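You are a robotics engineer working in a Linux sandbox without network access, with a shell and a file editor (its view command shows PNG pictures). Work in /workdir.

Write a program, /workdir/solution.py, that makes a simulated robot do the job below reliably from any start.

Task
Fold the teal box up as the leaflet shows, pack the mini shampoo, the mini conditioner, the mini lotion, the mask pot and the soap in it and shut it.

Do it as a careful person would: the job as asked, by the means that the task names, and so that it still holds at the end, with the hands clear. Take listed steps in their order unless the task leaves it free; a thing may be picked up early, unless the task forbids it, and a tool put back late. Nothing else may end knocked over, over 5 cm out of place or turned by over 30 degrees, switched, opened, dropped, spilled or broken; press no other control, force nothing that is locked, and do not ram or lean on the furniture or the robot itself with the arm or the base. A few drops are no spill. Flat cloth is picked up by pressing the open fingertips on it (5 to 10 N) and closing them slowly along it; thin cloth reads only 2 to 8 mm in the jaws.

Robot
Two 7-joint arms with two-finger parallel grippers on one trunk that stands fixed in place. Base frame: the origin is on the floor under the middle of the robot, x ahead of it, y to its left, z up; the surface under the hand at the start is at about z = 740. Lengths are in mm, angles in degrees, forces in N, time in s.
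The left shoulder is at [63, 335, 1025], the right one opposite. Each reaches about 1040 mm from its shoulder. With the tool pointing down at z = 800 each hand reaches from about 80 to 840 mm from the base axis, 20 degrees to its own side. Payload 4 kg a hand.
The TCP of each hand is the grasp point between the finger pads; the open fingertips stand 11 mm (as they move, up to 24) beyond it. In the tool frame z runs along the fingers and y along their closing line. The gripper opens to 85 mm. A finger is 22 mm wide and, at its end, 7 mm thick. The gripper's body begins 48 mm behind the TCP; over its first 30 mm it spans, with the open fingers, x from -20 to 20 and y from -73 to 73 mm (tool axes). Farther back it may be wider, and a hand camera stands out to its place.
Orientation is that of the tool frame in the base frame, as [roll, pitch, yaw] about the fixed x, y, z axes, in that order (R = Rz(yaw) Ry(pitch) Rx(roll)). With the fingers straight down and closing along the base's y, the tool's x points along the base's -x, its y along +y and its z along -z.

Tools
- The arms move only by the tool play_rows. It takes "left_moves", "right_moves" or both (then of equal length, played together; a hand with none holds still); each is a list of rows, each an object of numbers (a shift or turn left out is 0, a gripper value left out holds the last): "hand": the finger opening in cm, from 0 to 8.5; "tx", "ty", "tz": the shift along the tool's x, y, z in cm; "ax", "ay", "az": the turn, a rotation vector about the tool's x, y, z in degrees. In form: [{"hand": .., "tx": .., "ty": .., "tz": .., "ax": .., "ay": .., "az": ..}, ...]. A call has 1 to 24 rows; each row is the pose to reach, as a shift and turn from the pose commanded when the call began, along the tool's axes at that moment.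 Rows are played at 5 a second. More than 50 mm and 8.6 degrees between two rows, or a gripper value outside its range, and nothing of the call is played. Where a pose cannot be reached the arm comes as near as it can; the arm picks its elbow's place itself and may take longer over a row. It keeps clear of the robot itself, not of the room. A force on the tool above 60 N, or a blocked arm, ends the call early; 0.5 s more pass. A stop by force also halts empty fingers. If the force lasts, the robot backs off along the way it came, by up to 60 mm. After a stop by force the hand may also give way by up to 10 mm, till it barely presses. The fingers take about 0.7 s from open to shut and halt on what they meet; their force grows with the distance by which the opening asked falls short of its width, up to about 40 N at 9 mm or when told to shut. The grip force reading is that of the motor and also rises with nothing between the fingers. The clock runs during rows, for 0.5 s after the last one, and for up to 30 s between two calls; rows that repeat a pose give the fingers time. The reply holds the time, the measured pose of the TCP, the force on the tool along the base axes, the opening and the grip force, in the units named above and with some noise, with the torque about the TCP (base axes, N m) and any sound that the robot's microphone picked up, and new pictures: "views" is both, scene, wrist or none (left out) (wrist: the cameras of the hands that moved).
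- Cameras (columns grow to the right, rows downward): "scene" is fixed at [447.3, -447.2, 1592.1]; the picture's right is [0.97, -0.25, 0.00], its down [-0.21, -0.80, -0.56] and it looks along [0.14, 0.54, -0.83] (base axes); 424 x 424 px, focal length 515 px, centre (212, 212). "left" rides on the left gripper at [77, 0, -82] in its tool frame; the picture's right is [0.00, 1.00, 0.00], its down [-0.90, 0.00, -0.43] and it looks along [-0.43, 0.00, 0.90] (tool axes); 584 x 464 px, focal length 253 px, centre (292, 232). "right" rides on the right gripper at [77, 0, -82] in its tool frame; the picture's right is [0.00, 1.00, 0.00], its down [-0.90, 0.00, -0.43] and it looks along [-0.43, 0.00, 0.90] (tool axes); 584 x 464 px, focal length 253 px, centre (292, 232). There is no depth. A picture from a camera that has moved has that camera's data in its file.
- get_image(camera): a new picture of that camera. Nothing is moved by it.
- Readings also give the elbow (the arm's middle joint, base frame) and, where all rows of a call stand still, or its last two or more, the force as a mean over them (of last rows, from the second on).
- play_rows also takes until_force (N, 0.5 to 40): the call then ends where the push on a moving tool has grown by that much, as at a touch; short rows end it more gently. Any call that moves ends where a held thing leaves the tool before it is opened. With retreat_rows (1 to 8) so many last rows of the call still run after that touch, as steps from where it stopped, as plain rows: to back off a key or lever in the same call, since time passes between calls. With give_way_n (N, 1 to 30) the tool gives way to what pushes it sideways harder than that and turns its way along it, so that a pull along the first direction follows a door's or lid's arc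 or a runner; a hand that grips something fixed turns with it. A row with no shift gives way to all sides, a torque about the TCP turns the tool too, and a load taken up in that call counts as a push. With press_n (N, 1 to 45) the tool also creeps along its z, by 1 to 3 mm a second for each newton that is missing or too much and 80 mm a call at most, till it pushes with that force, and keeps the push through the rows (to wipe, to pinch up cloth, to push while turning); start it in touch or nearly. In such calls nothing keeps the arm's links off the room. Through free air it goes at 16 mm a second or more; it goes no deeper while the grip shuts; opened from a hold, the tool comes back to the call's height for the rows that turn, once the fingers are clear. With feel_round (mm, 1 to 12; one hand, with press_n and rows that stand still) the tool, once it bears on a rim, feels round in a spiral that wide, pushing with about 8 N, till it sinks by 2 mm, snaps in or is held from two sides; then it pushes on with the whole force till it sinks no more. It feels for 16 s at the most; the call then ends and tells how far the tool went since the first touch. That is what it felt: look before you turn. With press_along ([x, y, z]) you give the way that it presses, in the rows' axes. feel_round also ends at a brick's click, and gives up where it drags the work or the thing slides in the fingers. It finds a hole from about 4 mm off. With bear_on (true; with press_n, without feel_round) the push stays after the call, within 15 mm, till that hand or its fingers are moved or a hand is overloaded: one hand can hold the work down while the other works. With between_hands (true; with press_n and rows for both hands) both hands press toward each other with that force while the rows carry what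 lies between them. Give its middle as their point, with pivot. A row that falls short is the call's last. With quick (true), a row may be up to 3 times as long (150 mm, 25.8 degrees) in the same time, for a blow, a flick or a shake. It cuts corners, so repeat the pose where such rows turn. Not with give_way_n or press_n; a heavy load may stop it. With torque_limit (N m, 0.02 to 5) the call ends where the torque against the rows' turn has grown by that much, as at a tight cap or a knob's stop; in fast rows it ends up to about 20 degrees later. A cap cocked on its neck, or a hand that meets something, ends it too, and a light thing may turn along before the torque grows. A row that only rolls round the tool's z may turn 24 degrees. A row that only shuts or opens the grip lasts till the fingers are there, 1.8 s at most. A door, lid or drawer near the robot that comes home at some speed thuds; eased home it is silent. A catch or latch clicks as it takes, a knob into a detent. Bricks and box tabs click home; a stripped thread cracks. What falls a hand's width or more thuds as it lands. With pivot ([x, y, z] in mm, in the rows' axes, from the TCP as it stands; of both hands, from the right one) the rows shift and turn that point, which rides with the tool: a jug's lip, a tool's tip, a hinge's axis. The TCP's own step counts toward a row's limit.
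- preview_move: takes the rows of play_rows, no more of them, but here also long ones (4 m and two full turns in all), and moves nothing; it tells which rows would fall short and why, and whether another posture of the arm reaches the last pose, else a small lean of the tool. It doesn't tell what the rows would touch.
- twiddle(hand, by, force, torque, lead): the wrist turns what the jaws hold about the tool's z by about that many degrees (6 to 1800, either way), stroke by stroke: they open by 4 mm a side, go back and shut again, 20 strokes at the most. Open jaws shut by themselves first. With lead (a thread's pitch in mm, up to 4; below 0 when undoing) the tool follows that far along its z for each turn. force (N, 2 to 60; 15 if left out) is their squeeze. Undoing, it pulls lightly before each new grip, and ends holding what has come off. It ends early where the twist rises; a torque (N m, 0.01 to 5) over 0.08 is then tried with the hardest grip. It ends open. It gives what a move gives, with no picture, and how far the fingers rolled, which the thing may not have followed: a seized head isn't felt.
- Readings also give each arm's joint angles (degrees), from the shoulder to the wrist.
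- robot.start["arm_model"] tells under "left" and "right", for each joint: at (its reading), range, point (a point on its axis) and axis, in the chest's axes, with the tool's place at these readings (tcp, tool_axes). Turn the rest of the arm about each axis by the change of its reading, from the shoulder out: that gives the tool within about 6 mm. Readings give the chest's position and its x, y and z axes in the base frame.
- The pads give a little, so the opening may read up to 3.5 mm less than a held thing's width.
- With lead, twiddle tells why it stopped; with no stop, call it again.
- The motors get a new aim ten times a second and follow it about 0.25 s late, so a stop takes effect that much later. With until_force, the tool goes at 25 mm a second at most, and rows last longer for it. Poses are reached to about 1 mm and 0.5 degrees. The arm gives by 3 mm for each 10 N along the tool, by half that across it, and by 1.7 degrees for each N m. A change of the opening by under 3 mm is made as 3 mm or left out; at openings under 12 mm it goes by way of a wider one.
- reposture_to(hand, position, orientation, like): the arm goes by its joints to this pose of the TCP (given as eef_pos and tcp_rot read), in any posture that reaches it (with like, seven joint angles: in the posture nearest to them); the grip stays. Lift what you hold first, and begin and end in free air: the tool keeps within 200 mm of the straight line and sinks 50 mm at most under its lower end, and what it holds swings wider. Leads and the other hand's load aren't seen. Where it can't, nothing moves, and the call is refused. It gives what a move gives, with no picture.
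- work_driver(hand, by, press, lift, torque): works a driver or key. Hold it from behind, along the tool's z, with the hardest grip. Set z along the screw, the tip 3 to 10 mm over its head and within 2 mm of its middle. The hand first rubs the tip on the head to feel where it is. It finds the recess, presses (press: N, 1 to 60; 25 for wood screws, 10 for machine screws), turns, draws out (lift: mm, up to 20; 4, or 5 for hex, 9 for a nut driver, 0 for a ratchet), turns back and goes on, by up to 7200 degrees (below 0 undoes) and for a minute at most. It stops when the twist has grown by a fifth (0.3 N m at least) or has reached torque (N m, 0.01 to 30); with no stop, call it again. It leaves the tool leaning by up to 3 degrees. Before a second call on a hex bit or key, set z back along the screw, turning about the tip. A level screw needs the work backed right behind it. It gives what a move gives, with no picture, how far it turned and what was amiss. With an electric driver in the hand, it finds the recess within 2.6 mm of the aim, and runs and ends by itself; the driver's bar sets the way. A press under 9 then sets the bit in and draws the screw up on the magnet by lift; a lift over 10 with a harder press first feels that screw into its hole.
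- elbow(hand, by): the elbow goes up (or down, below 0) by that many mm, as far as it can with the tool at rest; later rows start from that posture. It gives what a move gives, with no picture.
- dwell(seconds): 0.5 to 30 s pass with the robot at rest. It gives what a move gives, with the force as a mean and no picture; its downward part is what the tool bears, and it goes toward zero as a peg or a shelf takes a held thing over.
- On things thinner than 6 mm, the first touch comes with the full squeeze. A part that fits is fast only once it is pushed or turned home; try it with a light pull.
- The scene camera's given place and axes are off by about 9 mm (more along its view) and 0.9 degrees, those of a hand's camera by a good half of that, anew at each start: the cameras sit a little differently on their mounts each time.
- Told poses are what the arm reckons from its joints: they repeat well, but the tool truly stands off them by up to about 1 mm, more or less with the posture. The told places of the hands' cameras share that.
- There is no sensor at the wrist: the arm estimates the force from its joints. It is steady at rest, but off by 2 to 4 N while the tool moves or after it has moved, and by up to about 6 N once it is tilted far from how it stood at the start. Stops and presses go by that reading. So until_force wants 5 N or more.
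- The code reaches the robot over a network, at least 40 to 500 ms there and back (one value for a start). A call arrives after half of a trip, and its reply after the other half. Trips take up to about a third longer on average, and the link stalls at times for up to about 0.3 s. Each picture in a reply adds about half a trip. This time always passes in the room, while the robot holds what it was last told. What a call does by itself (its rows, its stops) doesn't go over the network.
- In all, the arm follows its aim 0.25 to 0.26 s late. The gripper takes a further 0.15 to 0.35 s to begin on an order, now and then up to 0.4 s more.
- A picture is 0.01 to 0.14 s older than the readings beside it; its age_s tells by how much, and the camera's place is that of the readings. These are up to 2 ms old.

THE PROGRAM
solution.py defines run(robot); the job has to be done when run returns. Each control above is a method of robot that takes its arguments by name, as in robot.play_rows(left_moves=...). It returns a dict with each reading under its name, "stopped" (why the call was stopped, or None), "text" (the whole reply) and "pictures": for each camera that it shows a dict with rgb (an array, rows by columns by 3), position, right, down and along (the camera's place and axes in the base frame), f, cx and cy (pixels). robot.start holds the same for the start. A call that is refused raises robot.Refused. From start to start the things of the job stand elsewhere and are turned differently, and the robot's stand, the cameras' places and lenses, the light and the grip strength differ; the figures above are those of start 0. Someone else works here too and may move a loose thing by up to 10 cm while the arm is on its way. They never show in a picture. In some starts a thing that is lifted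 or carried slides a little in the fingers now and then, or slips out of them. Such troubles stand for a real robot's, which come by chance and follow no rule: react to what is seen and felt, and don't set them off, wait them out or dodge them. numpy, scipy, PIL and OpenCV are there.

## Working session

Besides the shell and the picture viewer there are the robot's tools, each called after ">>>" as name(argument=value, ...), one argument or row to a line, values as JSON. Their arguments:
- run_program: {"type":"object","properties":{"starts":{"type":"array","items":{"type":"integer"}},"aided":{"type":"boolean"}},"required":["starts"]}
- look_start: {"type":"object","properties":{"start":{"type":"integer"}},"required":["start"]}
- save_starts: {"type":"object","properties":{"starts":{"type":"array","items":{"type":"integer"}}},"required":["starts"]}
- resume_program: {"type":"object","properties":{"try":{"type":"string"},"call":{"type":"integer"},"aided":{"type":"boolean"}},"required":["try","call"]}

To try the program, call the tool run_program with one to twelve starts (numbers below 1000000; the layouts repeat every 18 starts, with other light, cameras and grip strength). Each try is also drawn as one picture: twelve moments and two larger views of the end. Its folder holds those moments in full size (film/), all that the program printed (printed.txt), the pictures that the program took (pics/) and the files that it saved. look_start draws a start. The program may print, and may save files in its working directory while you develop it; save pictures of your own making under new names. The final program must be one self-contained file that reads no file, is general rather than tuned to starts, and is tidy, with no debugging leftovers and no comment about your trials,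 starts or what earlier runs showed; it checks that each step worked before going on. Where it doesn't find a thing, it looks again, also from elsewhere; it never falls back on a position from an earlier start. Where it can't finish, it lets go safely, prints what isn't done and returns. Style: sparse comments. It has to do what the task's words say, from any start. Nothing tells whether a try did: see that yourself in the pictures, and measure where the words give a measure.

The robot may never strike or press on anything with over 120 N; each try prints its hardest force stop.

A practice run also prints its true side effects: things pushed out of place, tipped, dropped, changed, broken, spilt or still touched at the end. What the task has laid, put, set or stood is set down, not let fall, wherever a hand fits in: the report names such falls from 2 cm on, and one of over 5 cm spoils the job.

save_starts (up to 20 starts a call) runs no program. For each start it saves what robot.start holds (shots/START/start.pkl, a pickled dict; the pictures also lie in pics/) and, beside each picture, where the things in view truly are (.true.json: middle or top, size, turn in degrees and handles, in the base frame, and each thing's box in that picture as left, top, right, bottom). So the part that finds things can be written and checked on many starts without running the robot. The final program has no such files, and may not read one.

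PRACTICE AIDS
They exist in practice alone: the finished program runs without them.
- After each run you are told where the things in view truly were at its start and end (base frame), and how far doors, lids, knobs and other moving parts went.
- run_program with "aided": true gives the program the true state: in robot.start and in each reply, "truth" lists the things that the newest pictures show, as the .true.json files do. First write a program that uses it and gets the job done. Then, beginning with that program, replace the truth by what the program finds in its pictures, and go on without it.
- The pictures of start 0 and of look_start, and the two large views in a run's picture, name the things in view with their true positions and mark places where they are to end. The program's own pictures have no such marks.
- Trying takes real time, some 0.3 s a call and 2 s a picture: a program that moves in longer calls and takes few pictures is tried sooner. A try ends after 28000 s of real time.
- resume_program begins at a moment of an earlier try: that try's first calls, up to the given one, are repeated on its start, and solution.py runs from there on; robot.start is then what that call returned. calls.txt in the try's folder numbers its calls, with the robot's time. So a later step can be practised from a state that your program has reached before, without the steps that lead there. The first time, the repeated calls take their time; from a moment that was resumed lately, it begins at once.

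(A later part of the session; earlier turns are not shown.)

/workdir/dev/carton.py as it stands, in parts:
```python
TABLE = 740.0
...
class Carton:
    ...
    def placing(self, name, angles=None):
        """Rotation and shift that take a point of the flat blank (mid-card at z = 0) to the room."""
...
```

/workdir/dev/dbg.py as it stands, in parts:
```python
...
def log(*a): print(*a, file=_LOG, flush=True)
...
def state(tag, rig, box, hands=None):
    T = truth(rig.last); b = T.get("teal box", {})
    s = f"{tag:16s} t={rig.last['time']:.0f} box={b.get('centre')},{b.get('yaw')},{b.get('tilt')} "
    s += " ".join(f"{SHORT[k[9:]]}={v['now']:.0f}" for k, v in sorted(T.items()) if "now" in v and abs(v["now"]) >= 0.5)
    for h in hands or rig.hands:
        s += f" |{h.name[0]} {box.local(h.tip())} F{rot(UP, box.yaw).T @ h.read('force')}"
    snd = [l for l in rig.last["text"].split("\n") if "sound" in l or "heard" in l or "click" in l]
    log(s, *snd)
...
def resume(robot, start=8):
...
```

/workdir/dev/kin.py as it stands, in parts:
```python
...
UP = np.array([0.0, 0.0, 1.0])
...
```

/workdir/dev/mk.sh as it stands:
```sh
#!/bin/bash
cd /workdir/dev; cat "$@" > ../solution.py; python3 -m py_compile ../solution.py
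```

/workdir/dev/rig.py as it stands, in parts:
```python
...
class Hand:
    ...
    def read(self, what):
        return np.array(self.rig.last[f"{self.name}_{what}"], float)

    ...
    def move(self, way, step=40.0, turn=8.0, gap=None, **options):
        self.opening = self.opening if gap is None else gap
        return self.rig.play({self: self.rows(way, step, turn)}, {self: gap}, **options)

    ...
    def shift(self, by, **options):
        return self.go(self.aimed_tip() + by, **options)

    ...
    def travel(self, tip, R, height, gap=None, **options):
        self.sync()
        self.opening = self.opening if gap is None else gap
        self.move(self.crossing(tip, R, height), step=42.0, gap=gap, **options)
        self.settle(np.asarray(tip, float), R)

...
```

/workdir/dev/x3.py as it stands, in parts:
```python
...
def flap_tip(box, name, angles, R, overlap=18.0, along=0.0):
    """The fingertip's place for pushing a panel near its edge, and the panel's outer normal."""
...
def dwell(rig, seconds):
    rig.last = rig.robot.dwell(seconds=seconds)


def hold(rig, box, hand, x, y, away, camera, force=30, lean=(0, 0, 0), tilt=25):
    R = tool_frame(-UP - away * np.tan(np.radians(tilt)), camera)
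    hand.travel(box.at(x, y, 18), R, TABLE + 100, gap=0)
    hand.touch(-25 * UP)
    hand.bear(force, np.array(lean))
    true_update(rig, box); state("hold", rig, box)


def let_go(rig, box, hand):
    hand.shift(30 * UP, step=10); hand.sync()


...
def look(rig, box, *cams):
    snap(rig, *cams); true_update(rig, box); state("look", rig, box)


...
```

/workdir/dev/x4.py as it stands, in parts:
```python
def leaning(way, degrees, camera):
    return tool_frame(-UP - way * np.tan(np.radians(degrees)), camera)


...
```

```bash
cd /workdir/dev; tail -8 ../runs/017_start8/calls.txt; cat >> x4.py <<'EOF'


def roll(rig, box, F, K):
    out = box.way(0, -1)
    A = lambda t, a, b: {"front wall": t, "wall top": a, "inner wall": b}
    stages = np.array([(70, 37, 4, 58, 15), (80, 45, 8, 22, 15), (90, 70, 12, 20, 10), (90, 90, 15, 20, 5), (90, 90, 35, 20, 0), (90, 90, 55, 20, -5), (90, 90, 70, 20, -10), (90, 90, 80, 20, -10), (90, 90, 90, 20, -10)], float)
    for a, b in zip(stages, stages[1:]):
        way = []
        for k in (1 / 3, 2 / 3, 1):
            s = a + (b - a) * k
            R = leaning(out, s[4], out)
            way.append((flap_tip(box, "inner wall", A(*s[:3]), R, s[3])[0], R))
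        F.move(way, step=10); state(str(b[:3]), rig, box)
    for _ in range(4):
        F.shift(out * 3); state("more", rig, box); log(rig.last["text"][-300:])
    look(rig, box, "left", "right", "scene")
    dwell(rig, 3)
    for _ in range(3):
        F.shift(-out * 9); state("back", rig, box)
    F.shift(100 * UP); state("up", rig, box)
    look(rig, box, "left", "right", "scene")
EOF
cat > r.py <<'EOF'


def run(robot):
    rig, box = resume(robot)
    F, K = rig.left, rig.right
    look(rig, box, "left")
    roll(rig, box, F, K)
EOF
./mk.sh kin.py rig.py carton.py dbg.py x3.py x4.py r.py
```

```text
141 246.4 s play_rows
142 247.8 s play_rows
143 249.0 s play_rows
144 250.3 s play_rows
145 251.7 s play_rows
146 251.8 s get_image
147 252.0 s get_image
148 252.1 s get_image
```

>>> resume_program(
  try="017_start8",
  call=144,
  aided=true,
)

```text
start 8: the program ran to its end; ended at 275 s after 28 calls; force stops 3, the hardest at 72 N; side effects: gift pack is still touched; picture: runs/018_start8/film.png
truly, at the start (base frame, mm): teal box middle [466.0, 74.0, 741.0], turned 177.0 degrees; mini shampoo middle [488.0, 313.0, 750.0], turned 100.0 degrees; teal box inside top [466.0, 72.0, 743.0], turned 177.0 degrees; mini conditioner middle [642.0, 406.0, 750.0], turned 118.0 degrees; mini lotion middle [642.0, -330.0, 750.0], turned 2.0 degrees; mask pot middle [451.0, 391.0, 751.0], turned 144.0 degrees; soap middle [347.0, -370.0, 750.0], turned -76.0 degrees; teal box left lid wing middle [587.0, -135.0, 741.0], turned to 0.0 degrees (shut 90.0, open 0.0); teal box lid middle [456.0, -125.0, 741.0], turned to 0.0 degrees (shut 90.0, open 0.0); teal box lid flap middle [451.0, -218.0, 741.0], turned to 0.0 degrees (shut 90.0,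 open 0.0); teal box inner wall middle [474.0, 233.0, 741.0], turned to -0.0 degrees (shut 90.0, open 0.0); teal box back wall middle [461.0, -29.0, 741.0], turned to -0.0 degrees (shut 90.0, open 0.0); teal box left back ear middle [603.0, -35.0, 741.0], turned to 0.0 degrees (shut 90.0, open 0.0); teal box wall top middle [473.0, 205.0, 741.0], turned to -0.0 degrees (shut 90.0, open 0.0); teal box front wall middle [471.0, 176.0, 741.0], turned to -0.0 degrees (shut 90.0, open 0.0); teal box right front ear middle [329.0, 183.0, 741.0], turned to -0.0 degrees (shut 90.0, open 0.0)
truly, at the end (base frame, mm): teal box middle [464.0, 70.0, 741.0], turned 178.0 degrees; mini shampoo middle [488.0, 313.0, 750.0], turned 100.0 degrees; teal box inside top [463.0, 68.0, 743.0], turned 178.0 degrees; mini conditioner middle [642.0, 406.0, 750.0], turned 118.0 degrees; mini lotion middle [642.0, -330.0, 750.0], turned 2.0 degrees; mask pot middle [451.0, 391.0, 751.0], turned 144.0 degrees; soap middle [347.0, -370.0, 750.0], turned -76.0 degrees; teal box front wall middle [467.0, 163.0, 761.0], turned to 50.9 degrees (shut 90.0, open 0.0); teal box back wall middle [459.0, -32.0, 741.0], turned to 0.0 degrees (shut 90.0, open 0.0); teal box wall top middle [468.0, 179.0, 785.0], turned to 36.7 degrees (shut 90.0, open 0.0); teal box inner wall middle [468.0, 173.0, 812.0], turned to 16.1 degrees (shut 90.0, open 0.0); teal box left back ear middle [553.0, -13.0, 771.0], turned to 78.9 degrees (shut 90.0, open 0.0); teal box right back ear middle [366.0, -6.0, 772.0], turned to 77.8 degrees (shut 90.0, open 0.0); teal box left side middle [584.0, 65.0, 767.0], turned to 80.3 degrees (shut 90.0, open 0.0); teal box right side middle [342.0, 75.0, 767.0], turned to 77.9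 degrees (shut 90.0, open 0.0); teal box left front ear middle [559.0, 145.0, 772.0], turned to 79.5 degrees (shut 90.0, open 0.0)
truly, parts that move: teal box left lid wing turns from 90 (shut) to 0 (open) degrees: 0 at the start, 0 to 0 on the way, 0 at the end; teal box lid turns from 90 (shut) to 0 (open) degrees: 0 at the start, -0.1 to 0 on the way, -0 at the end; teal box lid flap turns from 90 (shut) to 0 (open) degrees: 0 at the start, 0 to 0 on the way, 0 at the end; teal box inner wall turns from 90 (shut) to 0 (open) degrees: -0 at the start, -0 to 38.4 on the way, 16.1 at the end; teal box back wall turns from 90 (shut) to 0 (open) degrees: -0 at the start, -0 to 0.2 on the way, 0 at the end; teal box left back ear turns from 90 (shut) to 0 (open) degrees: 0 at the start, 0 to 79 on the way, 78.9 at the end; teal box wall top turns from 90 (shut) to 0 (open) degrees: -0 at the start, -0 to 75.2 on the way, 36.7 at the end; teal box front wall turns from 90 (shut) to 0 (open) degrees: -0 at the start, -0.1 to 93.1 on the way, 50.9 at the end
```

```bash
cd /workdir; d=$(ls -d runs/* | tail -1); echo $d; tail -n +2 $d/log.txt | cut -c1-250 | grep -v '^right_\|^chest\|^left_'; tail -2 $d/calls.txt
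```

```text
runs/018_start8
resume           t=251 box=[461.0, 73.0, 741.0],178.0,0 fw=70 iw=4 lbe=79 lfe=84 ls=76 rbe=78 rfe=83 wt=37 |l [  -0.6 -104.2   39.6] F[ 1.1 -3.8 -2.8] |r [-0.9 -1.5  8. ] F[ 1.2  7.6 40.2]
look             t=251 box=[461.0, 73.0, 741.0],178.0,0 fw=70 iw=4 lbe=79 lfe=84 ls=76 rbe=78 rfe=83 wt=37 |l [  -0.6 -104.2   39.6] F[ 1.1 -3.8 -2.8] |r [-0.9 -1.5  8. ] F[ 1.2  7.6 40.2]
[80. 45.  8.]    t=254 box=[461.0, 73.0, 741.0],178.0,0 fw=79 iw=6 lbe=79 lfe=86 ls=76 rbe=78 rfe=86 wt=49 |l [  1.4 -69.4  80.2] F[ 0.5 -2.4  0.6] |r [-0.9 -1.5  8. ] F[ 1.3  7.8 40.3]
[90. 70. 12.]    t=256 box=[461.0, 73.0, 741.0],178.0,0 fw=93 iw=14 lbe=79 lfe=111 ls=81 rbe=78 rfe=112 wt=60 |l [ -0.2 -33.9  64.9] F[ 0.5 -5.1  4.2] |r [-0.9 -1.6  8. ] F[ 0.9  7.6 40.1]
[90. 90. 15.]    t=257 box=[461.0, 73.0, 741.0],178.0,0 fw=93 iw=28 lbe=79 lfe=112 ls=83 rbe=78 rfe=112 wt=56 |l [ -1.  -29.3  59.1] F[  3.4 -11.6  25.5] |r [-1.  -1.6  8. ] F[ 0.4  6.8 38.9]
[90. 90. 35.]    t=258 box=[461.0, 73.0, 741.0],178.0,0 fw=92 iw=36 lbe=79 lfe=111 ls=84 rbe=78 rfe=112 wt=55 |l [ -1.  -29.9  55.1] F[ 8.7 -9.3 40.1] |r [-1.  -1.5  8. ] F[ 0.4  7.2 39.1]
[90. 90. 55.]    t=260 box=[461.0, 73.0, 741.0],178.0,0 fw=92 iw=38 lbe=79 lfe=111 ls=85 rbe=78 rfe=112 wt=56 |l [ -1.7 -29.8  53.4] F[11.9 -2.2 57.5] |r [-1.  -1.6  8. ] F[-0.9  6.1 37.9]
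STOP stopped in row 2 (left hand): the force on the tool passed its limit at 60 N (the readings are from after the stop) (hand on the other arm); the commanded pose is now the measured one
[90. 90. 70.]    t=260 box=[461.0, 73.0, 741.0],178.0,0 fw=91 iw=30 lbe=79 lfe=106 ls=85 rbe=78 rfe=109 wt=62 |l [ -3.  -28.3  54.6] F[2.5 0.7 5.7] |r [-1.8 -1.5  8.8] F[-0.6  2.8  4.6]
STOP stopped in row 6 (left hand): the force on the tool passed its limit at 70 N (the readings are from after the stop) (hand on the other arm); the commanded pose is now the measured one
[90. 90. 80.]    t=262 box=[462.0, 73.0, 741.0],178.0,0 fw=91 iw=30 lbe=79 lfe=100 ls=85 rbe=78 rfe=103 wt=63 |l [ -6.1 -27.5  54.7] F[ 1.1 -0.4  4.5] |r [-2.3 -2.5  8.9] F[-1.8  1.8  4.9]
STOP stopped in row 6 (left hand): the force on the tool passed its limit at 72 N (the readings are from after the stop) (hand on the other arm); the commanded pose is now the measured one
[90. 90. 90.]    t=264 box=[462.0, 73.0, 741.0],178.0,0 fw=89 iw=29 lbe=79 lfe=94 ls=85 rbe=78 rfe=98 wt=65 |l [ -7.7 -28.6  54.5] F[ 0.5 -1.4  3.4] |r [-2.4 -3.6  8.7] F[-0.5  1.1  5.6]
more             t=265 box=[462.0, 73.0, 741.0],178.0,0 fw=86 iw=29 lbe=79 lfe=92 ls=85 rbe=78 rfe=94 wt=67 |l [ -7.9 -30.8  55.1] F[-0.8  0.7  2.3] |r [-2.4 -3.5  8.6] F[-0.7 -1.5  4. ]
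angles: [23.3, 48.2, -11.0, 103.9, -59.3, 20.8, -66.7]
left joints allow a turn about the tool's z of: [350.0, -110.0]
stops so far: 3, the hardest at 72 N
more             t=266 box=[462.0, 73.0, 741.0],178.0,0 fw=84 iw=31 lbe=79 lfe=89 ls=85 rbe=78 rfe=91 wt=68 |l [ -8.  -32.8  55.3] F[0.  2.2 4.7] |r [-2.4 -3.6  8.5] F[-1.2 -1.9  3.9]
angles: [23.5, 48.2, -10.8, 103.9, -59.2, 20.9, -67.0]
left joints allow a turn about the tool's z of: [350.0, -110.0]
stops so far: 3, the hardest at 72 N
more             t=266 box=[462.0, 74.0, 741.0],178.0,0 fw=84 iw=33 lbe=79 lfe=89 ls=85 rbe=78 rfe=90 wt=68 |l [ -7.7 -37.2  54.3] F[-0.5  1.3  3.3] |r [-2.8 -2.4  8.8] F[-0.3 -0.2  4.2]
 [22.7, 48.3, -11.5, 104.1, -59.6, 20.7, -66.1]
left joints allow a turn about the tool's z of: [350.0, -110.0]
stops so far: 3, the hardest at 72 N
more             t=267 box=[462.0, 74.0, 741.0],178.0,0 fw=83 iw=33 lbe=79 lfe=89 ls=85 rbe=78 rfe=90 wt=68 |l [ -7.8 -39.5  54.6] F[0.1 1.6 2.6] |r [-2.8 -2.5  8.7] F[-0.3 -0.5  4.5]
angles: [22.8, 48.3, -11.3, 104.0, -59.4, 20.8, -66.3]
left joints allow a turn about the tool's z of: [350.0, -110.0]
stops so far: 3, the hardest at 72 N
look             t=267 box=[462.0, 74.0, 741.0],178.0,0 fw=83 iw=33 lbe=79 lfe=89 ls=85 rbe=78 rfe=90 rs=85 wt=68 |l [ -6.8 -38.5  54.6] F[0.1 1.6 2.6] |r [-1.8 -1.5  8.7] F[-0.3 -0.5  4.5]
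back             t=272 box=[462.0, 74.0, 741.0],178.0,0 fw=89 iw=28 lbe=79 lfe=95 ls=85 rbe=78 rfe=95 rs=85 wt=67 |l [ -6.7 -33.   54.2] F[ 0.9 -4.7  4. ] |r [-1.9 -1.4  8.8] F[-0.2  0.6  3.1]
back             t=273 box=[463.0, 72.0, 741.0],178.0,0 fw=91 iw=28 lbe=79 lfe=97 ls=86 rbe=78 rfe=97 rs=85 wt=66 |l [ -7.5 -27.1  53.9] F[ 1.  -9.4  5.2] |r [-3.4  1.   8.9] F[0.7 5.6 2.4]
back             t=274 box=[463.0, 70.0, 741.0],178.0,0 fw=91 iw=28 lbe=79 lfe=97 ls=85 rbe=78 rfe=97 rs=85 wt=66 |l [ -8.2 -21.1  53.3] F[  0.  -14.4   5.8] |r [-5.   3.4  9.2] F[ 0.6 11.   0.4]
up               t=275 box=[464.0, 70.0, 741.0],178.0,0 fw=51 iw=16 lbe=79 lfe=80 ls=80 rbe=78 rfe=79 rs=78 wt=37 |l [ -6.2 -13.3 153.6] F[-0.8 -0.9 -0.4] |r [-1.2 -1.8  8.6] F[-0.9 -0.9  4.8]
look             t=275 box=[464.0, 70.0, 741.0],178.0,0 fw=51 iw=16 lbe=79 lfe=80 ls=80 rbe=78 rs=78 wt=37 |l [ -4.  -17.2 153.6] F[-0.8 -0.9 -0.4] |r [ 0.9 -5.8  8.6] F[-0.9 -0.9  4.8]
171 275.1 s get_image
172 275.3 s get_image
```

View /workdir/runs/018_start8/film.png

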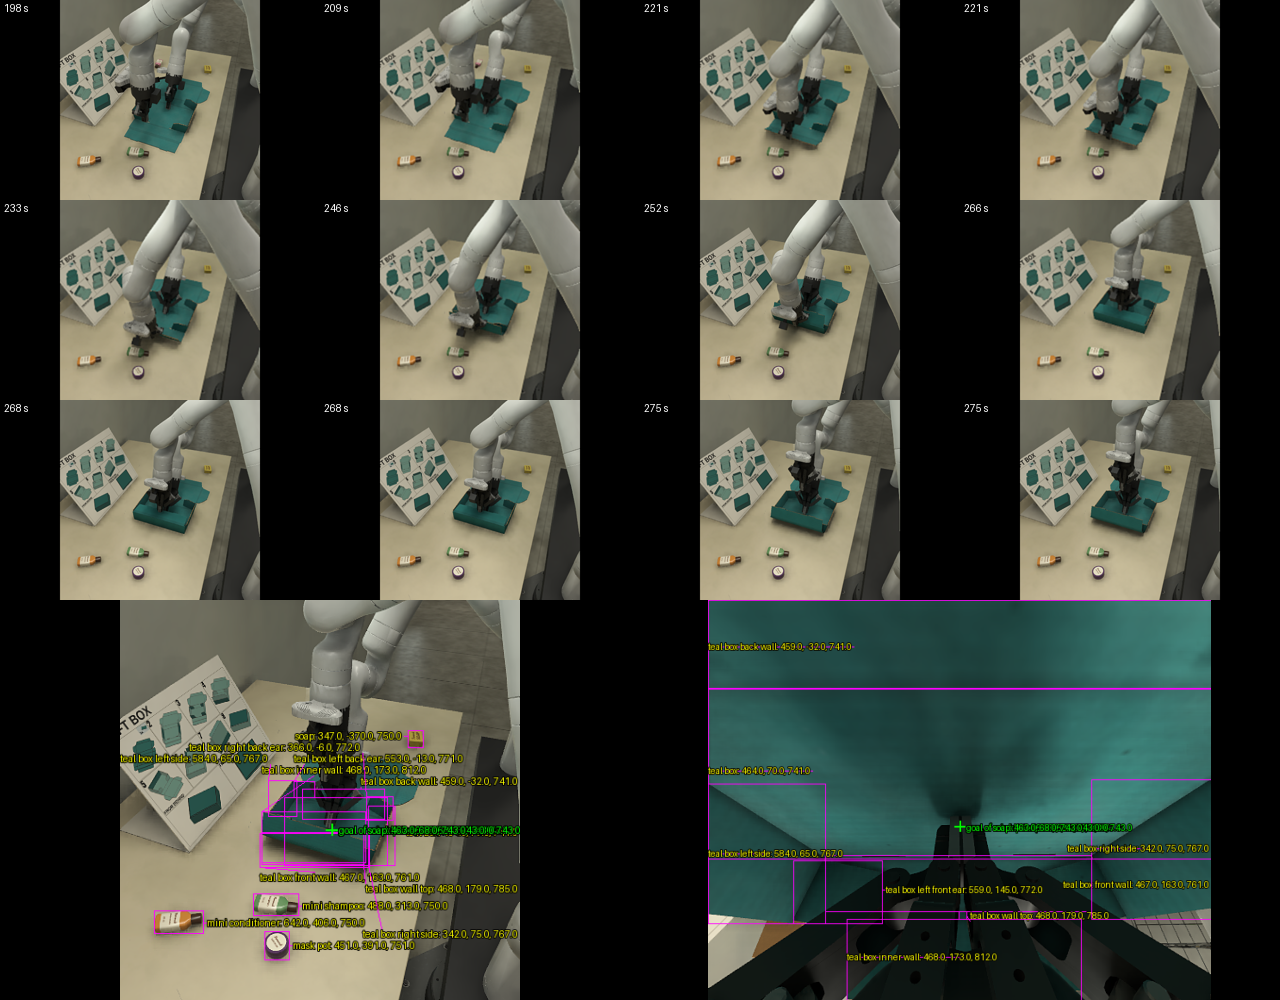

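```bash
cd /workdir; ls runs/018_start8/pics runs/018_start8/film; sed -n 144,172p runs/018_start8/calls.txt | tr '\n' ';'
```

```text
runs/018_start8/film:
00_198s.png
01_209s.png
02_221s.png
03_221s.png
04_233s.png
05_246s.png
06_252s.png
07_266s.png
08_268s.png
09_268s.png
10_275s.png
11_275s.png

runs/018_start8/pics:
179_left.json
179_left.png
180_right.json
180_right.png
181_scene.json
181_scene.png
182_left.json
182_left.png
196_left.json
196_left.png
197_right.json
197_right.png
198_scene.json
198_scene.png
204_left.json
204_left.png
205_right.json
205_right.png
206_scene.json
206_scene.png
144 250.3 s play_rows;145 251.4 s dwell;146 251.5 s get_image;147 251.7 s get_image;148 251.8 s get_image;149 252.0 s get_image;150 254.0 s play_rows;151 255.8 s play_rows;152 257.1 s play_rows;153 258.3 s play_rows;154 259.5 s play_rows;155 260.5 s play_rows;156 262.2 s play_rows;157 263.9 s play_rows;158 264.7 s play_rows;159 265.5 s play_rows;160 266.3 s play_rows;161 267.1 s play_rows;162 267.2 s get_image;163 267.4 s get_image;164 267.5 s get_image;165 271.2 s dwell;166 272.0 s play_rows;167 272.8 s play_rows;168 273.6 s play_rows;169 274.8 s play_rows;170 274.9 s get_image;171 275.1 s get_image;172 275.3 s get_image;
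```

```bash
cd /workdir/dev; python3 - <<'EOF'
s=open('x4.py').read()
s=s[:s.index('def roll(')]
s+='''def roll(rig, box, F, K):
    out = box.way(0, -1)
    let_go(rig, box, K)
    hold(rig, box, K, 0, 45, -out, -out, 35, tilt=30)
    # front wall, wall top, inner wall, middle of the fingertip from the last crease, lean
    stages = np.array([(25, 37, 4, 40, 15), (60, 38, 4, 40, 15), (76, 47, 6, 40, 10), (82, 62, 10, 40, 0), (83, 72, 25, 40, -8), (83, 75, 35, 40, -12),
                       (84, 78, 48, 41, -12), (86, 82, 62, 48, -12), (89, 86, 75, 56, -12), (90, 90, 90, 60, -12)], float)
    def place(s):
        R = leaning(out, s[4], out)
        Rp, t = box.placing("inner wall", {"front wall": s[0], "wall top": s[1], "inner wall": s[2]})
        near = s[:3].sum() > 180 - s[4]
        point = Rp @ [0, -134.5 - s[3] + 22 * near, -1.5] + t
        return point + R[:, 0] * (-11 if near else 11), R
    p, R = place(stages[0])
    F.travel(p + out * 10, R, TABLE + 30)
    for a, b in zip(stages, stages[1:]):
        F.move([place(a + (b - a) * k) for k in (1 / 3, 2 / 3, 1)], step=10); state(str(b[:3]), rig, box)
        if np.linalg.norm(F.read("force")) > 40: break
    else:
        for _ in range(4):
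            F.shift(out * 3); state("more", rig, box); log(rig.last["text"][:100])
    look(rig, box, "left", "right", "scene")
    dwell(rig, 3)
    for _ in range(3):
        F.shift(-out * 7); state("back", rig, box)
    F.shift(100 * UP); state("up", rig, box)
    look(rig, box, "left", "right", "scene")
'''
open('x4.py','w').write(s)
EOF
./mk.sh kin.py rig.py carton.py dbg.py x3.py x4.py r.py
```

```text
(no output)
```

>>> resume_program(
  try="017_start8",
  call=145,
  aided=true,
)

```text
start 8: the program ran to its end; ended at 281 s after 30 calls; force stops 0; side effects: gift pack is still touched; picture: runs/019_start8/film.png
truly, at the start (base frame, mm): teal box middle [466.0, 74.0, 741.0], turned 177.0 degrees; mini shampoo middle [488.0, 313.0, 750.0], turned 100.0 degrees; teal box inside top [466.0, 72.0, 743.0], turned 177.0 degrees; mini conditioner middle [642.0, 406.0, 750.0], turned 118.0 degrees; mini lotion middle [642.0, -330.0, 750.0], turned 2.0 degrees; mask pot middle [451.0, 391.0, 751.0], turned 144.0 degrees; soap middle [347.0, -370.0, 750.0], turned -76.0 degrees; teal box left lid wing middle [587.0, -135.0, 741.0], turned to 0.0 degrees (shut 90.0, open 0.0); teal box lid middle [456.0, -125.0, 741.0], turned to 0.0 degrees (shut 90.0, open 0.0); teal box lid flap middle [451.0, -218.0, 741.0], turned to 0.0 degrees (shut 90.0, open 0.0); teal box inner wall middle [474.0, 233.0, 741.0], turned to -0.0 degrees (shut 90.0, open 0.0); teal box back wall middle [461.0, -29.0, 741.0], turned to -0.0 degrees (shut 90.0, open 0.0); teal box left back ear middle [603.0, -35.0, 741.0], turned to 0.0 degrees (shut 90.0, open 0.0); teal box wall top middle [473.0, 205.0, 741.0], turned to -0.0 degrees (shut 90.0, open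 0.0); teal box front wall middle [471.0, 176.0, 741.0], turned to -0.0 degrees (shut 90.0, open 0.0); teal box right front ear middle [329.0, 183.0, 741.0], turned to -0.0 degrees (shut 90.0, open 0.0)
truly, at the end (base frame, mm): teal box middle [460.0, 73.0, 741.0], turned 178.0 degrees; mini shampoo middle [488.0, 313.0, 750.0], turned 100.0 degrees; teal box inside top [460.0, 71.0, 743.0], turned 178.0 degrees; mini conditioner middle [642.0, 406.0, 750.0], turned 118.0 degrees; mask pot middle [451.0, 391.0, 751.0], turned 144.0 degrees; soap middle [347.0, -370.0, 750.0], turned -76.0 degrees; teal box back wall middle [456.0, -29.0, 741.0], turned to 0.2 degrees (shut 90.0, open 0.0); teal box left back ear middle [550.0, -10.0, 771.0], turned to 79.0 degrees (shut 90.0, open 0.0); teal box right back ear middle [362.0, -2.0, 772.0], turned to 77.8 degrees (shut 90.0, open 0.0); teal box inner wall middle [464.0, 165.0, 806.0], turned to 31.8 degrees (shut 90.0, open 0.0); teal box left side middle [581.0, 68.0, 767.0], turned to 80.3 degrees (shut 90.0, open 0.0); teal box wall top middle [464.0, 182.0, 784.0], turned to 50.0 degrees (shut 90.0, open 0.0); teal box right side middle [338.0, 78.0, 767.0], turned to 77.9 degrees (shut 90.0, open 0.0); teal box front wall middle [464.0, 166.0, 761.0], turned to 49.1 degrees (shut 90.0, open 0.0); teal box lid middle [452.0, -126.0, 742.0], turned to -0.1 degrees (shut 90.0, open 0.0); teal box left front ear middle [555.0, 148.0, 772.0], turned to 79.5 degrees (shut 90.0, open 0.0)
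truly, parts that move: teal box left lid wing turns from 90 (shut) to 0 (open) degrees: 0 at the start, 0 to 0 on the way, 0 at the end; teal box lid turns from 90 (shut) to 0 (open) degrees: 0 at the start, -0.1 to 0 on the way, -0.1 at the end; teal box lid flap turns from 90 (shut) to 0 (open) degrees: 0 at the start, 0 to 0 on the way, 0 at the end; teal box inner wall turns from 90 (shut) to 0 (open) degrees: -0 at the start, -0 to 62.8 on the way, 31.8 at the end; teal box back wall turns from 90 (shut) to 0 (open) degrees: -0 at the start, -0 to 0.2 on the way, 0.2 at the end; teal box left back ear turns from 90 (shut) to 0 (open) degrees: 0 at the start, 0 to 79 on the way, 79 at the end; teal box wall top turns from 90 (shut) to 0 (open) degrees: -0 at the start, -0 to 90.1 on the way, 50 at the end; teal box front wall turns from 90 (shut) to 0 (open) degrees: -0 at the start, -0 to 88.4 on the way, 49.1 at the end
```

```bash
cd /workdir; d=$(ls -d runs/* | tail -1); echo $d; tail -n +2 $d/log.txt | cut -c1-250 | grep -v '^right_\|^chest\|^left_'; tail -2 $d/calls.txt
```

```text
runs/019_start8
resume           t=253 box=[461.0, 73.0, 741.0],178.0,0 fw=32 iw=4 lbe=79 lfe=80 ls=76 rbe=78 rfe=79 wt=36 |l [   0.1 -142.5   39.2] F[-0.3  1.7 -1. ] |r [-0.9 -1.5  8. ] F[ 1.1  7.6 40. ]
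look             t=253 box=[461.0, 73.0, 741.0],178.0,0 fw=32 iw=4 lbe=79 lfe=80 ls=76 rbe=78 rfe=79 wt=36 |l [   0.1 -142.5   39.2] F[-0.3  1.7 -1. ] |r [-0.9 -1.5  8. ] F[ 1.1  7.6 40. ]
hold             t=260 box=[460.0, 73.0, 741.0],178.0,0 fw=32 iw=4 lbe=79 lfe=79 ls=76 rbe=78 rfe=79 wt=36 |l [  -1.1 -142.6   39.1] F[-0.2  1.7 -1.1] |r [-1.8 44.8  8. ] F[-0.7  1.9 32.7]
[60. 38.  4.]    t=264 box=[460.0, 73.0, 741.0],178.0,0 fw=56 iw=5 lbe=79 lfe=79 ls=76 rbe=78 rfe=79 wt=46 |l [   0.1 -104.4   88.4] F[-0.7 -4.  -2.1] |r [-1.8 44.8  8. ] F[-0.5  2.  34.3]
[76. 47.  6.]    t=266 box=[460.0, 73.0, 741.0],178.0,0 fw=70 iw=7 lbe=79 lfe=83 ls=75 rbe=78 rfe=82 wt=56 |l [  0.5 -71.6  87. ] F[-0.8 -1.6  0.3] |r [-1.8 44.8  8. ] F[-0.4  2.1 34.2]
[82. 62. 10.]    t=267 box=[460.0, 73.0, 741.0],178.0,0 fw=78 iw=11 lbe=79 lfe=93 ls=77 rbe=78 rfe=95 wt=66 |l [  0.2 -52.8  76.4] F[ 3.9 -1.3  3.5] |r [-1.8 44.8  8. ] F[-0.5  1.9 33.9]
[83. 72. 25.]    t=268 box=[460.0, 73.0, 741.0],178.0,0 fw=83 iw=15 lbe=79 lfe=104 ls=84 rbe=78 rfe=108 wt=75 |l [ -0.1 -43.   62.5] F[3.  4.5 8.5] |r [-1.9 44.8  8. ] F[-0.6  1.8 33.9]
[83. 75. 35.]    t=270 box=[460.0, 73.0, 741.0],178.0,0 fw=80 iw=16 lbe=79 lfe=95 ls=90 rbe=78 rfe=99 wt=90 |l [ -0.3 -45.8  52.6] F[1.2 2.3 4.4] |r [-1.8 44.8  8.1] F[-0.7  1.7 34. ]
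[84. 78. 48.]    t=271 box=[460.0, 73.0, 741.0],178.0,0 fw=81 iw=19 lbe=79 lfe=96 ls=91 rbe=78 rfe=100 wt=90 |l [ -0.5 -44.9  49.3] F[ 2.1  1.6 11.1] |r [-1.8 44.8  8.1] F[-0.7  1.8 33.9]
[86. 82. 62.]    t=272 box=[460.0, 73.0, 741.0],178.0,0 fw=81 iw=25 lbe=79 lfe=96 ls=91 rbe=78 rfe=100 wt=87 |l [ -0.2 -44.8  47.1] F[ 6.2 -4.2 30.6] |r [-1.9 44.8  8. ] F[-1.2  1.6 33.8]
[89. 86. 75.]    t=273 box=[460.0, 73.0, 741.0],178.0,0 fw=82 iw=30 lbe=79 lfe=96 ls=92 rbe=78 rfe=99 wt=84 |l [ -0.4 -44.6  46.2] F[10.9 -4.3 54.2] |r [-1.9 44.8  8. ] F[-0.6  2.2 35.2]
look             t=273 box=[460.0, 73.0, 741.0],178.0,0 fw=82 iw=32 lbe=79 lfe=96 ls=92 rbe=78 rfe=99 rs=92 wt=82 |l [ -0.4 -44.6  46.2] F[10.9 -4.3 54.2] |r [-1.9 44.8  8. ] F[-0.6  2.2 35.2]
back             t=278 box=[460.0, 73.0, 741.0],178.0,0 fw=88 iw=59 lbe=79 lfe=90 ls=89 rbe=78 rfe=90 rs=89 wt=87 |l [  0.  -37.3  20.4] F[1.2 1.5 3.5] |r [-2.  44.7  8. ] F[-0.1  2.1 36.2]
back             t=279 box=[460.0, 73.0, 741.0],178.0,0 fw=88 iw=54 lbe=79 lfe=89 ls=89 rbe=78 rfe=89 rs=89 wt=85 |l [  0.6 -30.8  20. ] F[-0.7 -0.3  2.5] |r [-2.  44.7  8. ] F[-0.2  2.2 36.1]
back             t=280 box=[460.0, 73.0, 741.0],178.0,0 fw=87 iw=51 lbe=79 lfe=89 ls=89 rbe=78 rfe=89 rs=89 wt=83 |l [  0.5 -25.   20.3] F[0.4 0.  3.1] |r [-2.  44.7  8. ] F[-0.2  2.2 36.1]
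up               t=281 box=[460.0, 73.0, 741.0],178.0,0 fw=49 iw=32 lbe=79 lfe=80 ls=80 rbe=78 rs=78 wt=50 |l [  0.1 -24.8 119.6] F[ 0.9  0.1 -1.3] |r [-2.  44.7  8. ] F[-0.4  2.  36. ]
look             t=281 box=[460.0, 73.0, 741.0],178.0,0 fw=49 iw=32 lbe=79 lfe=80 ls=80 rbe=78 rs=78 wt=50 |l [  0.1 -24.8 119.6] F[ 0.9  0.1 -1.3] |r [-2.  44.7  8. ] F[-0.4  2.  36. ]
174 281.1 s get_image
175 281.3 s get_image
```

```bash
cd /workdir/dev; python3 - <<'EOF'
s=open('x4.py').read()
a=s.index('    stages = np.array([(25'); b=s.index('    def place')
s=s[:a]+'''    stages = np.array([(25, 37, 4, 38, 25), (60, 38, 4, 38, 35), (72, 43, 5, 46, 45), (80, 49, 6, 58, 45), (83, 60, 10, 58, 35), (84, 74, 14, 58, 25), (85, 82, 18, 58, 15),
                       (87, 78, 35, 58, 8), (88, 76, 50, 58, 0), (89, 80, 68, 58, -8), (90, 86, 80, 59, -12), (90, 90, 90, 60, -12)], float)
'''+s[b:]
s=s.replace("near = s[:3].sum() > 180 - s[4]","near = s[3] > 49")
open('x4.py','w').write(s)
EOF
./mk.sh kin.py rig.py carton.py dbg.py x3.py x4.py r.py
```

```text
(no output)
```

>>> resume_program(
  try="017_start8",
  call=145,
  aided=true,
)

```text
start 8: the program ran to its end; ended at 288 s after 37 calls; force stops 0; side effects: gift pack is still touched; picture: runs/020_start8/film.png
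truly, at the start (base frame, mm): teal box middle [466.0, 74.0, 741.0], turned 177.0 degrees; mini shampoo middle [488.0, 313.0, 750.0], turned 100.0 degrees; teal box inside top [466.0, 72.0, 743.0], turned 177.0 degrees; mini conditioner middle [642.0, 406.0, 750.0], turned 118.0 degrees; mini lotion middle [642.0, -330.0, 750.0], turned 2.0 degrees; mask pot middle [451.0, 391.0, 751.0], turned 144.0 degrees; soap middle [347.0, -370.0, 750.0], turned -76.0 degrees; teal box left lid wing middle [587.0, -135.0, 741.0], turned to 0.0 degrees (shut 90.0, open 0.0); teal box lid middle [456.0, -125.0, 741.0], turned to 0.0 degrees (shut 90.0, open 0.0); teal box lid flap middle [451.0, -218.0, 741.0], turned to 0.0 degrees (shut 90.0, open 0.0); teal box inner wall middle [474.0, 233.0, 741.0], turned to -0.0 degrees (shut 90.0, open 0.0); teal box back wall middle [461.0, -29.0, 741.0], turned to -0.0 degrees (shut 90.0, open 0.0); teal box left back ear middle [603.0, -35.0, 741.0], turned to 0.0 degrees (shut 90.0, open 0.0); teal box wall top middle [473.0, 205.0, 741.0], turned to -0.0 degrees (shut 90.0, open 0.0); teal box front wall middle [471.0, 176.0, 741.0], turned to -0.0 degrees (shut 90.0, open 0.0); teal box right front ear middle [329.0, 183.0, 741.0], turned to -0.0 degrees (shut 90.0, open 0.0)
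truly, at the end (base frame, mm): teal box middle [460.0, 78.0, 741.0], turned 178.0 degrees; mini shampoo middle [488.0, 313.0, 750.0], turned 100.0 degrees; mini conditioner middle [642.0, 406.0, 750.0], turned 118.0 degrees; mask pot middle [451.0, 391.0, 751.0], turned 144.0 degrees; soap middle [347.0, -370.0, 750.0], turned -76.0 degrees; teal box back wall middle [456.0, -24.0, 742.0], turned to 0.4 degrees (shut 90.0, open 0.0); teal box inner wall middle [463.0, 165.0, 801.0], turned to 47.3 degrees (shut 90.0, open 0.0); teal box left back ear middle [550.0, -4.0, 771.0], turned to 78.9 degrees (shut 90.0, open 0.0); teal box right back ear middle [362.0, 3.0, 772.0], turned to 77.7 degrees (shut 90.0, open 0.0); teal box wall top middle [464.0, 186.0, 785.0], turned to 49.1 degrees (shut 90.0, open 0.0); teal box front wall middle [464.0, 171.0, 761.0], turned to 51.0 degrees (shut 90.0, open 0.0); teal box left side middle [581.0, 73.0, 767.0], turned to 80.3 degrees (shut 90.0, open 0.0); teal box right side middle [338.0, 83.0, 767.0], turned to 77.9 degrees (shut 90.0, open 0.0); teal box right front ear middle [369.0, 161.0, 772.0], turned to 79.0 degrees (shut 90.0, open 0.0); teal box lid middle [452.0, -121.0, 742.0], turned to -0.4 degrees (shut 90.0, open 0.0); teal box left front ear middle [555.0, 153.0, 772.0], turned to 79.5 degrees (shut 90.0, open 0.0)
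truly, parts that move: teal box left lid wing turns from 90 (shut) to 0 (open) degrees: 0 at the start, 0 to 0 on the way, 0 at the end; teal box lid turns from 90 (shut) to 0 (open) degrees: 0 at the start, -0.5 to 0 on the way, -0.4 at the end; teal box lid flap turns from 90 (shut) to 0 (open) degrees: 0 at the start, 0 to 0 on the way, 0 at the end; teal box inner wall turns from 90 (shut) to 0 (open) degrees: -0 at the start, -0 to 83.6 on the way, 47.3 at the end; teal box back wall turns from 90 (shut) to 0 (open) degrees: -0 at the start, -0 to 0.4 on the way, 0.4 at the end; teal box left back ear turns from 90 (shut) to 0 (open) degrees: 0 at the start, 0 to 79 on the way, 78.9 at the end; teal box wall top turns from 90 (shut) to 0 (open) degrees: -0 at the start, -0 to 91.9 on the way, 49.1 at the end; teal box front wall turns from 90 (shut) to 0 (open) degrees: -0 at the start, -0 to 88.7 on the way, 51 at the end
```

```bash
cd /workdir; d=$(ls -d runs/* | tail -1); echo $d; tail -n +2 $d/log.txt | cut -c1-250 | grep -v '^right_\|^chest\|^left_'; tail -2 $d/calls.txt
```

```text
runs/020_start8
resume           t=253 box=[461.0, 73.0, 741.0],178.0,0 fw=32 iw=4 lbe=79 lfe=80 ls=76 rbe=78 rfe=79 wt=36 |l [   0.1 -142.5   39.2] F[-0.3  1.7 -1. ] |r [-0.9 -1.5  8. ] F[ 1.1  7.6 40. ]
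look             t=253 box=[461.0, 73.0, 741.0],178.0,0 fw=32 iw=4 lbe=79 lfe=80 ls=76 rbe=78 rfe=79 wt=36 |l [   0.1 -142.5   39.2] F[-0.3  1.7 -1. ] |r [-0.9 -1.5  8. ] F[ 1.1  7.6 40. ]
hold             t=261 box=[459.0, 73.0, 741.0],178.0,0 fw=31 iw=4 lbe=79 lfe=79 ls=76 rbe=78 rfe=79 wt=36 |l [  -2.1 -142.6   39.1] F[-0.4  1.4 -0.9] |r [-2.7 44.9  8.1] F[-0.8  2.  32.6]
[60. 38.  4.]    t=264 box=[459.0, 73.0, 741.0],178.0,0 fw=55 iw=5 lbe=79 lfe=79 ls=76 rbe=78 rfe=79 wt=46 |l [   0.6 -104.1   83.2] F[-1.4 -3.7  0.5] |r [-2.7 44.9  8.1] F[-0.3  2.1 34.2]
[72. 43.  5.]    t=266 box=[459.0, 73.0, 741.0],178.0,0 fw=63 iw=7 lbe=79 lfe=81 ls=76 rbe=78 rfe=80 wt=55 |l [  0.5 -75.6  88.5] F[-0.9 -3.1  1.4] |r [-2.7 44.9  8.1] F[-0.3  2.1 34.7]
[80. 49.  6.]    t=267 box=[459.0, 73.0, 741.0],178.0,0 fw=74 iw=7 lbe=79 lfe=84 ls=75 rbe=78 rfe=84 wt=57 |l [  0.5 -49.4  91.4] F[ 1.6 -4.  -1.5] |r [-2.7 44.9  8.1] F[-0.2  2.1 34. ]
[83. 60. 10.]    t=268 box=[460.0, 73.0, 741.0],178.0,0 fw=79 iw=10 lbe=79 lfe=93 ls=77 rbe=78 rfe=95 wt=64 |l [  0.9 -36.7  81.6] F[ 2.5 -0.2  3.2] |r [-2.7 44.9  8.1] F[-0.3  1.8 33.7]
[84. 74. 14.]    t=269 box=[460.0, 73.0, 741.0],178.0,0 fw=83 iw=14 lbe=79 lfe=103 ls=81 rbe=78 rfe=106 wt=71 |l [  0.8 -28.1  69.6] F[1.9 0.7 6.4] |r [-2.7 44.8  8.2] F[-0.3  2.2 34.2]
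[85. 82. 18.]    t=271 box=[460.0, 73.0, 741.0],178.0,0 fw=83 iw=15 lbe=79 lfe=102 ls=87 rbe=78 rfe=106 wt=82 |l [  0.7 -26.2  58.1] F[ 0.4 -1.3  6.7] |r [-2.7 44.9  8.1] F[-0.5  1.7 33.9]
[87. 78. 35.]    t=272 box=[460.0, 73.0, 741.0],178.0,0 fw=84 iw=16 lbe=79 lfe=95 ls=91 rbe=78 rfe=89 wt=92 |l [  0.4 -25.9  48. ] F[ 0.3 -1.1  7.9] |r [-2.7 44.8  8.1] F[-0.5  1.8 34.1]
[88. 76. 50.]    t=273 box=[460.0, 73.0, 741.0],178.0,0 fw=84 iw=31 lbe=79 lfe=94 rbe=78 rfe=89 rs=90 wt=87 |l [  0.5 -27.   39.8] F[1.6 0.5 9.4] |r [-2.7 44.7  8.2] F[-0.5  2.  34.3]
[89. 80. 68.]    t=274 box=[460.0, 73.0, 741.0],178.0,0 fw=87 iw=60 lbe=79 lfe=90 rbe=78 rfe=89 rs=90 wt=80 |l [  0.3 -34.3  25.1] F[-0.4  4.7  3.2] |r [-2.7 44.7  8.2] F[-0.4  1.5 33.7]
[90. 86. 80.]    t=275 box=[460.0, 73.0, 741.0],178.0,0 fw=88 iw=71 lbe=79 lfe=90 rbe=78 rfe=90 rs=90 wt=87 |l [  0.2 -43.9  15.8] F[-2.   5.6  1.1] |r [-2.7 44.7  8.2] F[-0.2  1.8 34.8]
[90. 90. 90.]    t=277 box=[460.0, 73.0, 741.0],178.0,0 fw=89 iw=75 lbe=79 lfe=90 rbe=78 rfe=90 rs=90 wt=88 |l [  0.1 -47.4  14.1] F[-1.  12.2  2.2] |r [-2.7 44.6  8.2] F[-0.4  1.4 34. ]
more             t=278 box=[460.0, 74.0, 741.0],178.0,0 fw=89 iw=75 lbe=79 lfe=90 rbe=78 rfe=90 rs=90 wt=88 |l [  0.3 -48.8  14.3] F[-0.7 13.6  3.1] |r [-2.8 43.7  8.2] F[-1.1  0.2 33.1]
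time: 277.5
more             t=278 box=[460.0, 75.0, 741.0],178.0,0 fw=89 iw=76 lbe=79 lfe=90 rbe=78 rfe=90 rs=90 wt=88 |l [  0.3 -50.1  14.9] F[-0.7 15.7  3. ] |r [-2.9 42.5  8.3] F[-1.3 -1.  32.1]
time: 278.3
more             t=279 box=[460.0, 76.0, 741.0],178.0,0 fw=89 iw=77 lbe=79 lfe=90 rbe=78 rfe=90 rs=90 wt=87 |l [  0.3 -51.7  15.6] F[ 0.2 17.   4. ] |r [-3.  41.1  7.9] F[-1.9 -2.2 33.3]
time: 279.1
more             t=280 box=[460.0, 78.0, 741.0],178.0,0 fw=89 iw=78 lbe=79 lfe=90 rbe=78 rfe=90 rs=90 wt=86 |l [  0.1 -53.5  15.6] F[-0.4 19.1  4.2] |r [-2.8 40.2  8.2] F[-1.8 -3.  34.3]
time: 280.0
look             t=280 box=[460.0, 78.0, 741.0],178.0,0 fw=89 iw=79 lbe=79 ls=91 l=-0 rbe=78 rs=90 wt=86 |l [  0.9 -48.4  15.6] F[-0.4 19.1  4.2] |r [-2.  45.2  8.2] F[-1.8 -3.  34.3]
back             t=285 box=[460.0, 78.0, 741.0],178.0,0 fw=89 iw=84 lbe=79 ls=91 l=-0 rbe=78 rs=90 wt=82 |l [  1.  -49.9  15.7] F[-0.3  7.5  6.2] |r [-2.  44.6  8.3] F[-1.9 -4.2 33.9]
back             t=286 box=[460.0, 78.0, 741.0],178.0,0 fw=89 iw=83 lbe=79 ls=91 l=-0 rbe=78 rs=90 wt=82 |l [  1.4 -48.6  13. ] F[1.1 2.8 3.7] |r [-2.  44.6  8.3] F[-1.8 -4.  34. ]
back             t=286 box=[460.0, 78.0, 741.0],178.0,0 fw=88 iw=75 lbe=79 ls=91 l=-0 rbe=78 rs=90 wt=82 |l [  1.8 -42.4  13. ] F[1.1 0.4 2.1] |r [-2.  44.6  8.3] F[-1.7 -3.9 34.1]
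up               t=288 box=[460.0, 78.0, 741.0],178.0,0 fw=51 iw=47 lbe=79 ls=80 rbe=78 rs=78 wt=49 |l [  1.9 -43.6 112.8] F[ 0.6  0.1 -0.3] |r [-2.  44.6  8.3] F[-1.9 -3.9 34.3]
look             t=288 box=[460.0, 78.0, 741.0],178.0,0 fw=51 iw=47 lbe=79 lfe=80 ls=80 rbe=78 rfe=79 rs=78 wt=49 |l [  1.9 -43.6 112.8] F[ 0.6  0.1 -0.3] |r [-2.  44.6  8.3] F[-1.9 -3.9 34.3]
181 288.2 s get_image
182 288.3 s get_image
```

```bash
cd /workdir; ls runs/020_start8/pics; sed -n 150,182p runs/020_start8/calls.txt | tr '\n' ';'; python3 -c "
import cv2,glob,numpy as np
f=sorted(glob.glob('runs/020_start8/pics/*_right.png'))[-2:]+sorted(glob.glob('runs/020_start8/pics/*_left.png'))[-2:]
im=[cv2.imread(x) for x in f]
im=[np.clip(255*(i/255.)**.6,0,255).astype('uint8') for i in im]
cv2.imwrite('pics/v.png',np.vstack([np.hstack(im[:2]),np.hstack(im[2:])]))"
```

```text
181_left.json
181_left.png
182_right.json
182_right.png
183_scene.json
183_scene.png
184_left.json
184_left.png
207_left.json
207_left.png
208_right.json
208_right.png
209_scene.json
209_scene.png
215_left.json
215_left.png
216_right.json
216_right.png
217_scene.json
217_scene.png
150 253.4 s get_image;151 254.7 s play_rows;152 256.7 s play_rows;153 258.2 s play_rows;154 259.6 s play_rows;155 260.6 s play_rows;156 261.6 s play_rows;157 264.4 s play_rows;158 265.6 s play_rows;159 267.0 s play_rows;160 268.2 s play_rows;161 269.4 s play_rows;162 270.6 s play_rows;163 271.8 s play_rows;164 273.0 s play_rows;165 274.2 s play_rows;166 275.4 s play_rows;167 276.7 s play_rows;168 277.5 s play_rows;169 278.3 s play_rows;170 279.1 s play_rows;171 280.0 s play_rows;172 280.1 s get_image;173 280.3 s get_image;174 280.4 s get_image;175 284.1 s dwell;176 284.9 s play_rows;177 285.7 s play_rows;178 286.5 s play_rows;179 287.9 s play_rows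;180 288.0 s get_image;181 288.2 s get_image;182 288.3 s get_image;
```

View /workdir/pics/v.png

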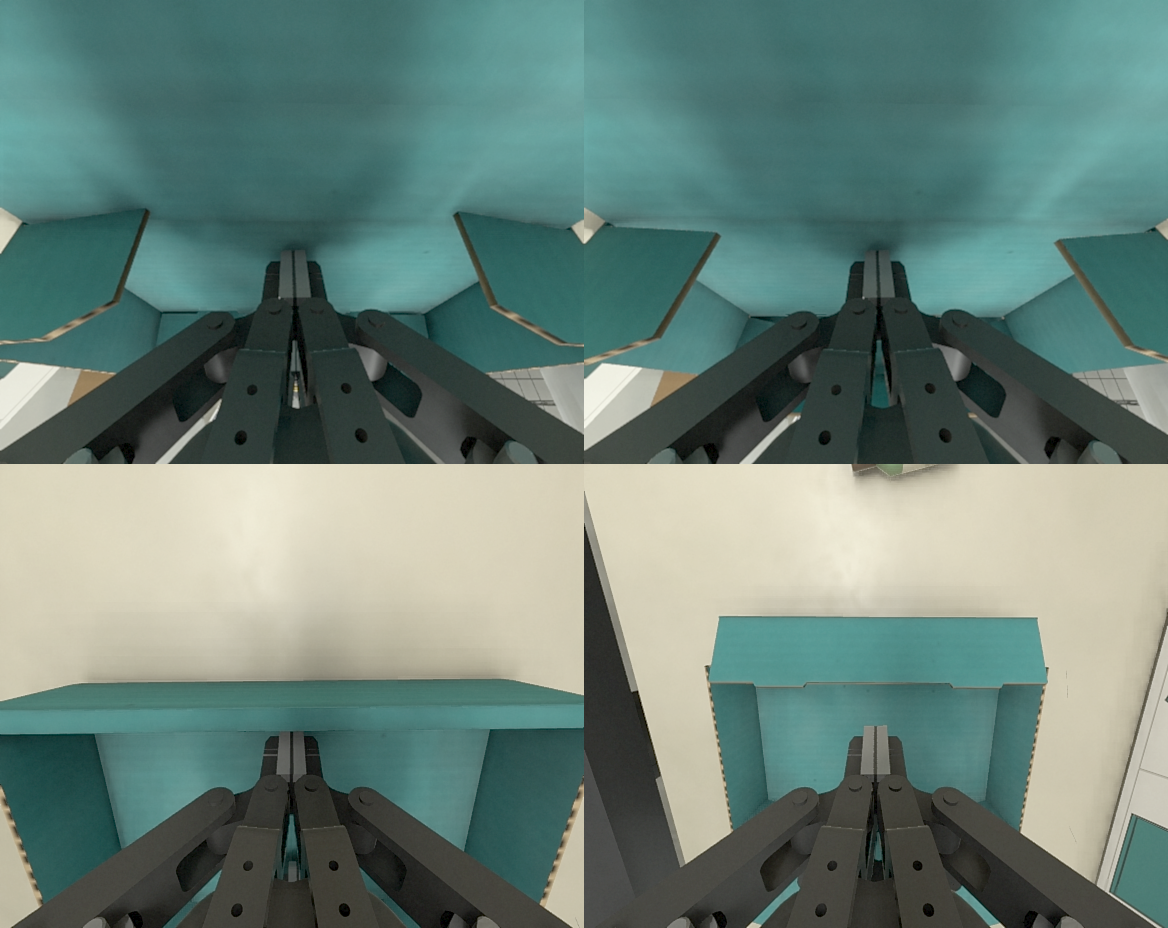

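```bash
cd /workdir/dev; cat > r.py <<'EOF'


def run(robot):
    rig, box = resume(robot)
    F, K = rig.left, rig.right
    look(rig, box, "left")
    out = box.way(0, -1)
    def place(s):
        R = leaning(out, s[4], out)
        Rp, t = box.placing("inner wall", {"front wall": s[0], "wall top": s[1], "inner wall": s[2]})
        return Rp @ [0, -134.5 - s[3] + 22, -1.5] + t - R[:, 0] * 11, R
    for s in ((89, 72, 85, 58, -12), (90, 66, 100, 58, -12), (90, 64, 110, 58, -12), (90, 64, 116, 58, -12)):
        F.move([place(s)], step=5); state(str(s), rig, box)
    for _ in range(5):
        F.shift(out * 3); state("more", rig, box)
    log(rig.last["text"])
    for _ in range(3):
        F.shift(-UP * 3); state("down", rig, box)
    look(rig, box, "left", "right", "scene")
    for _ in range(4):
        F.shift(-out * 7); state("back", rig, box)
    F.shift(100 * UP); state("up", rig, box)
    look(rig, box, "left", "right", "scene")
EOF
./mk.sh kin.py rig.py carton.py dbg.py x3.py x4.py r.py
```

```text
(no output)
```

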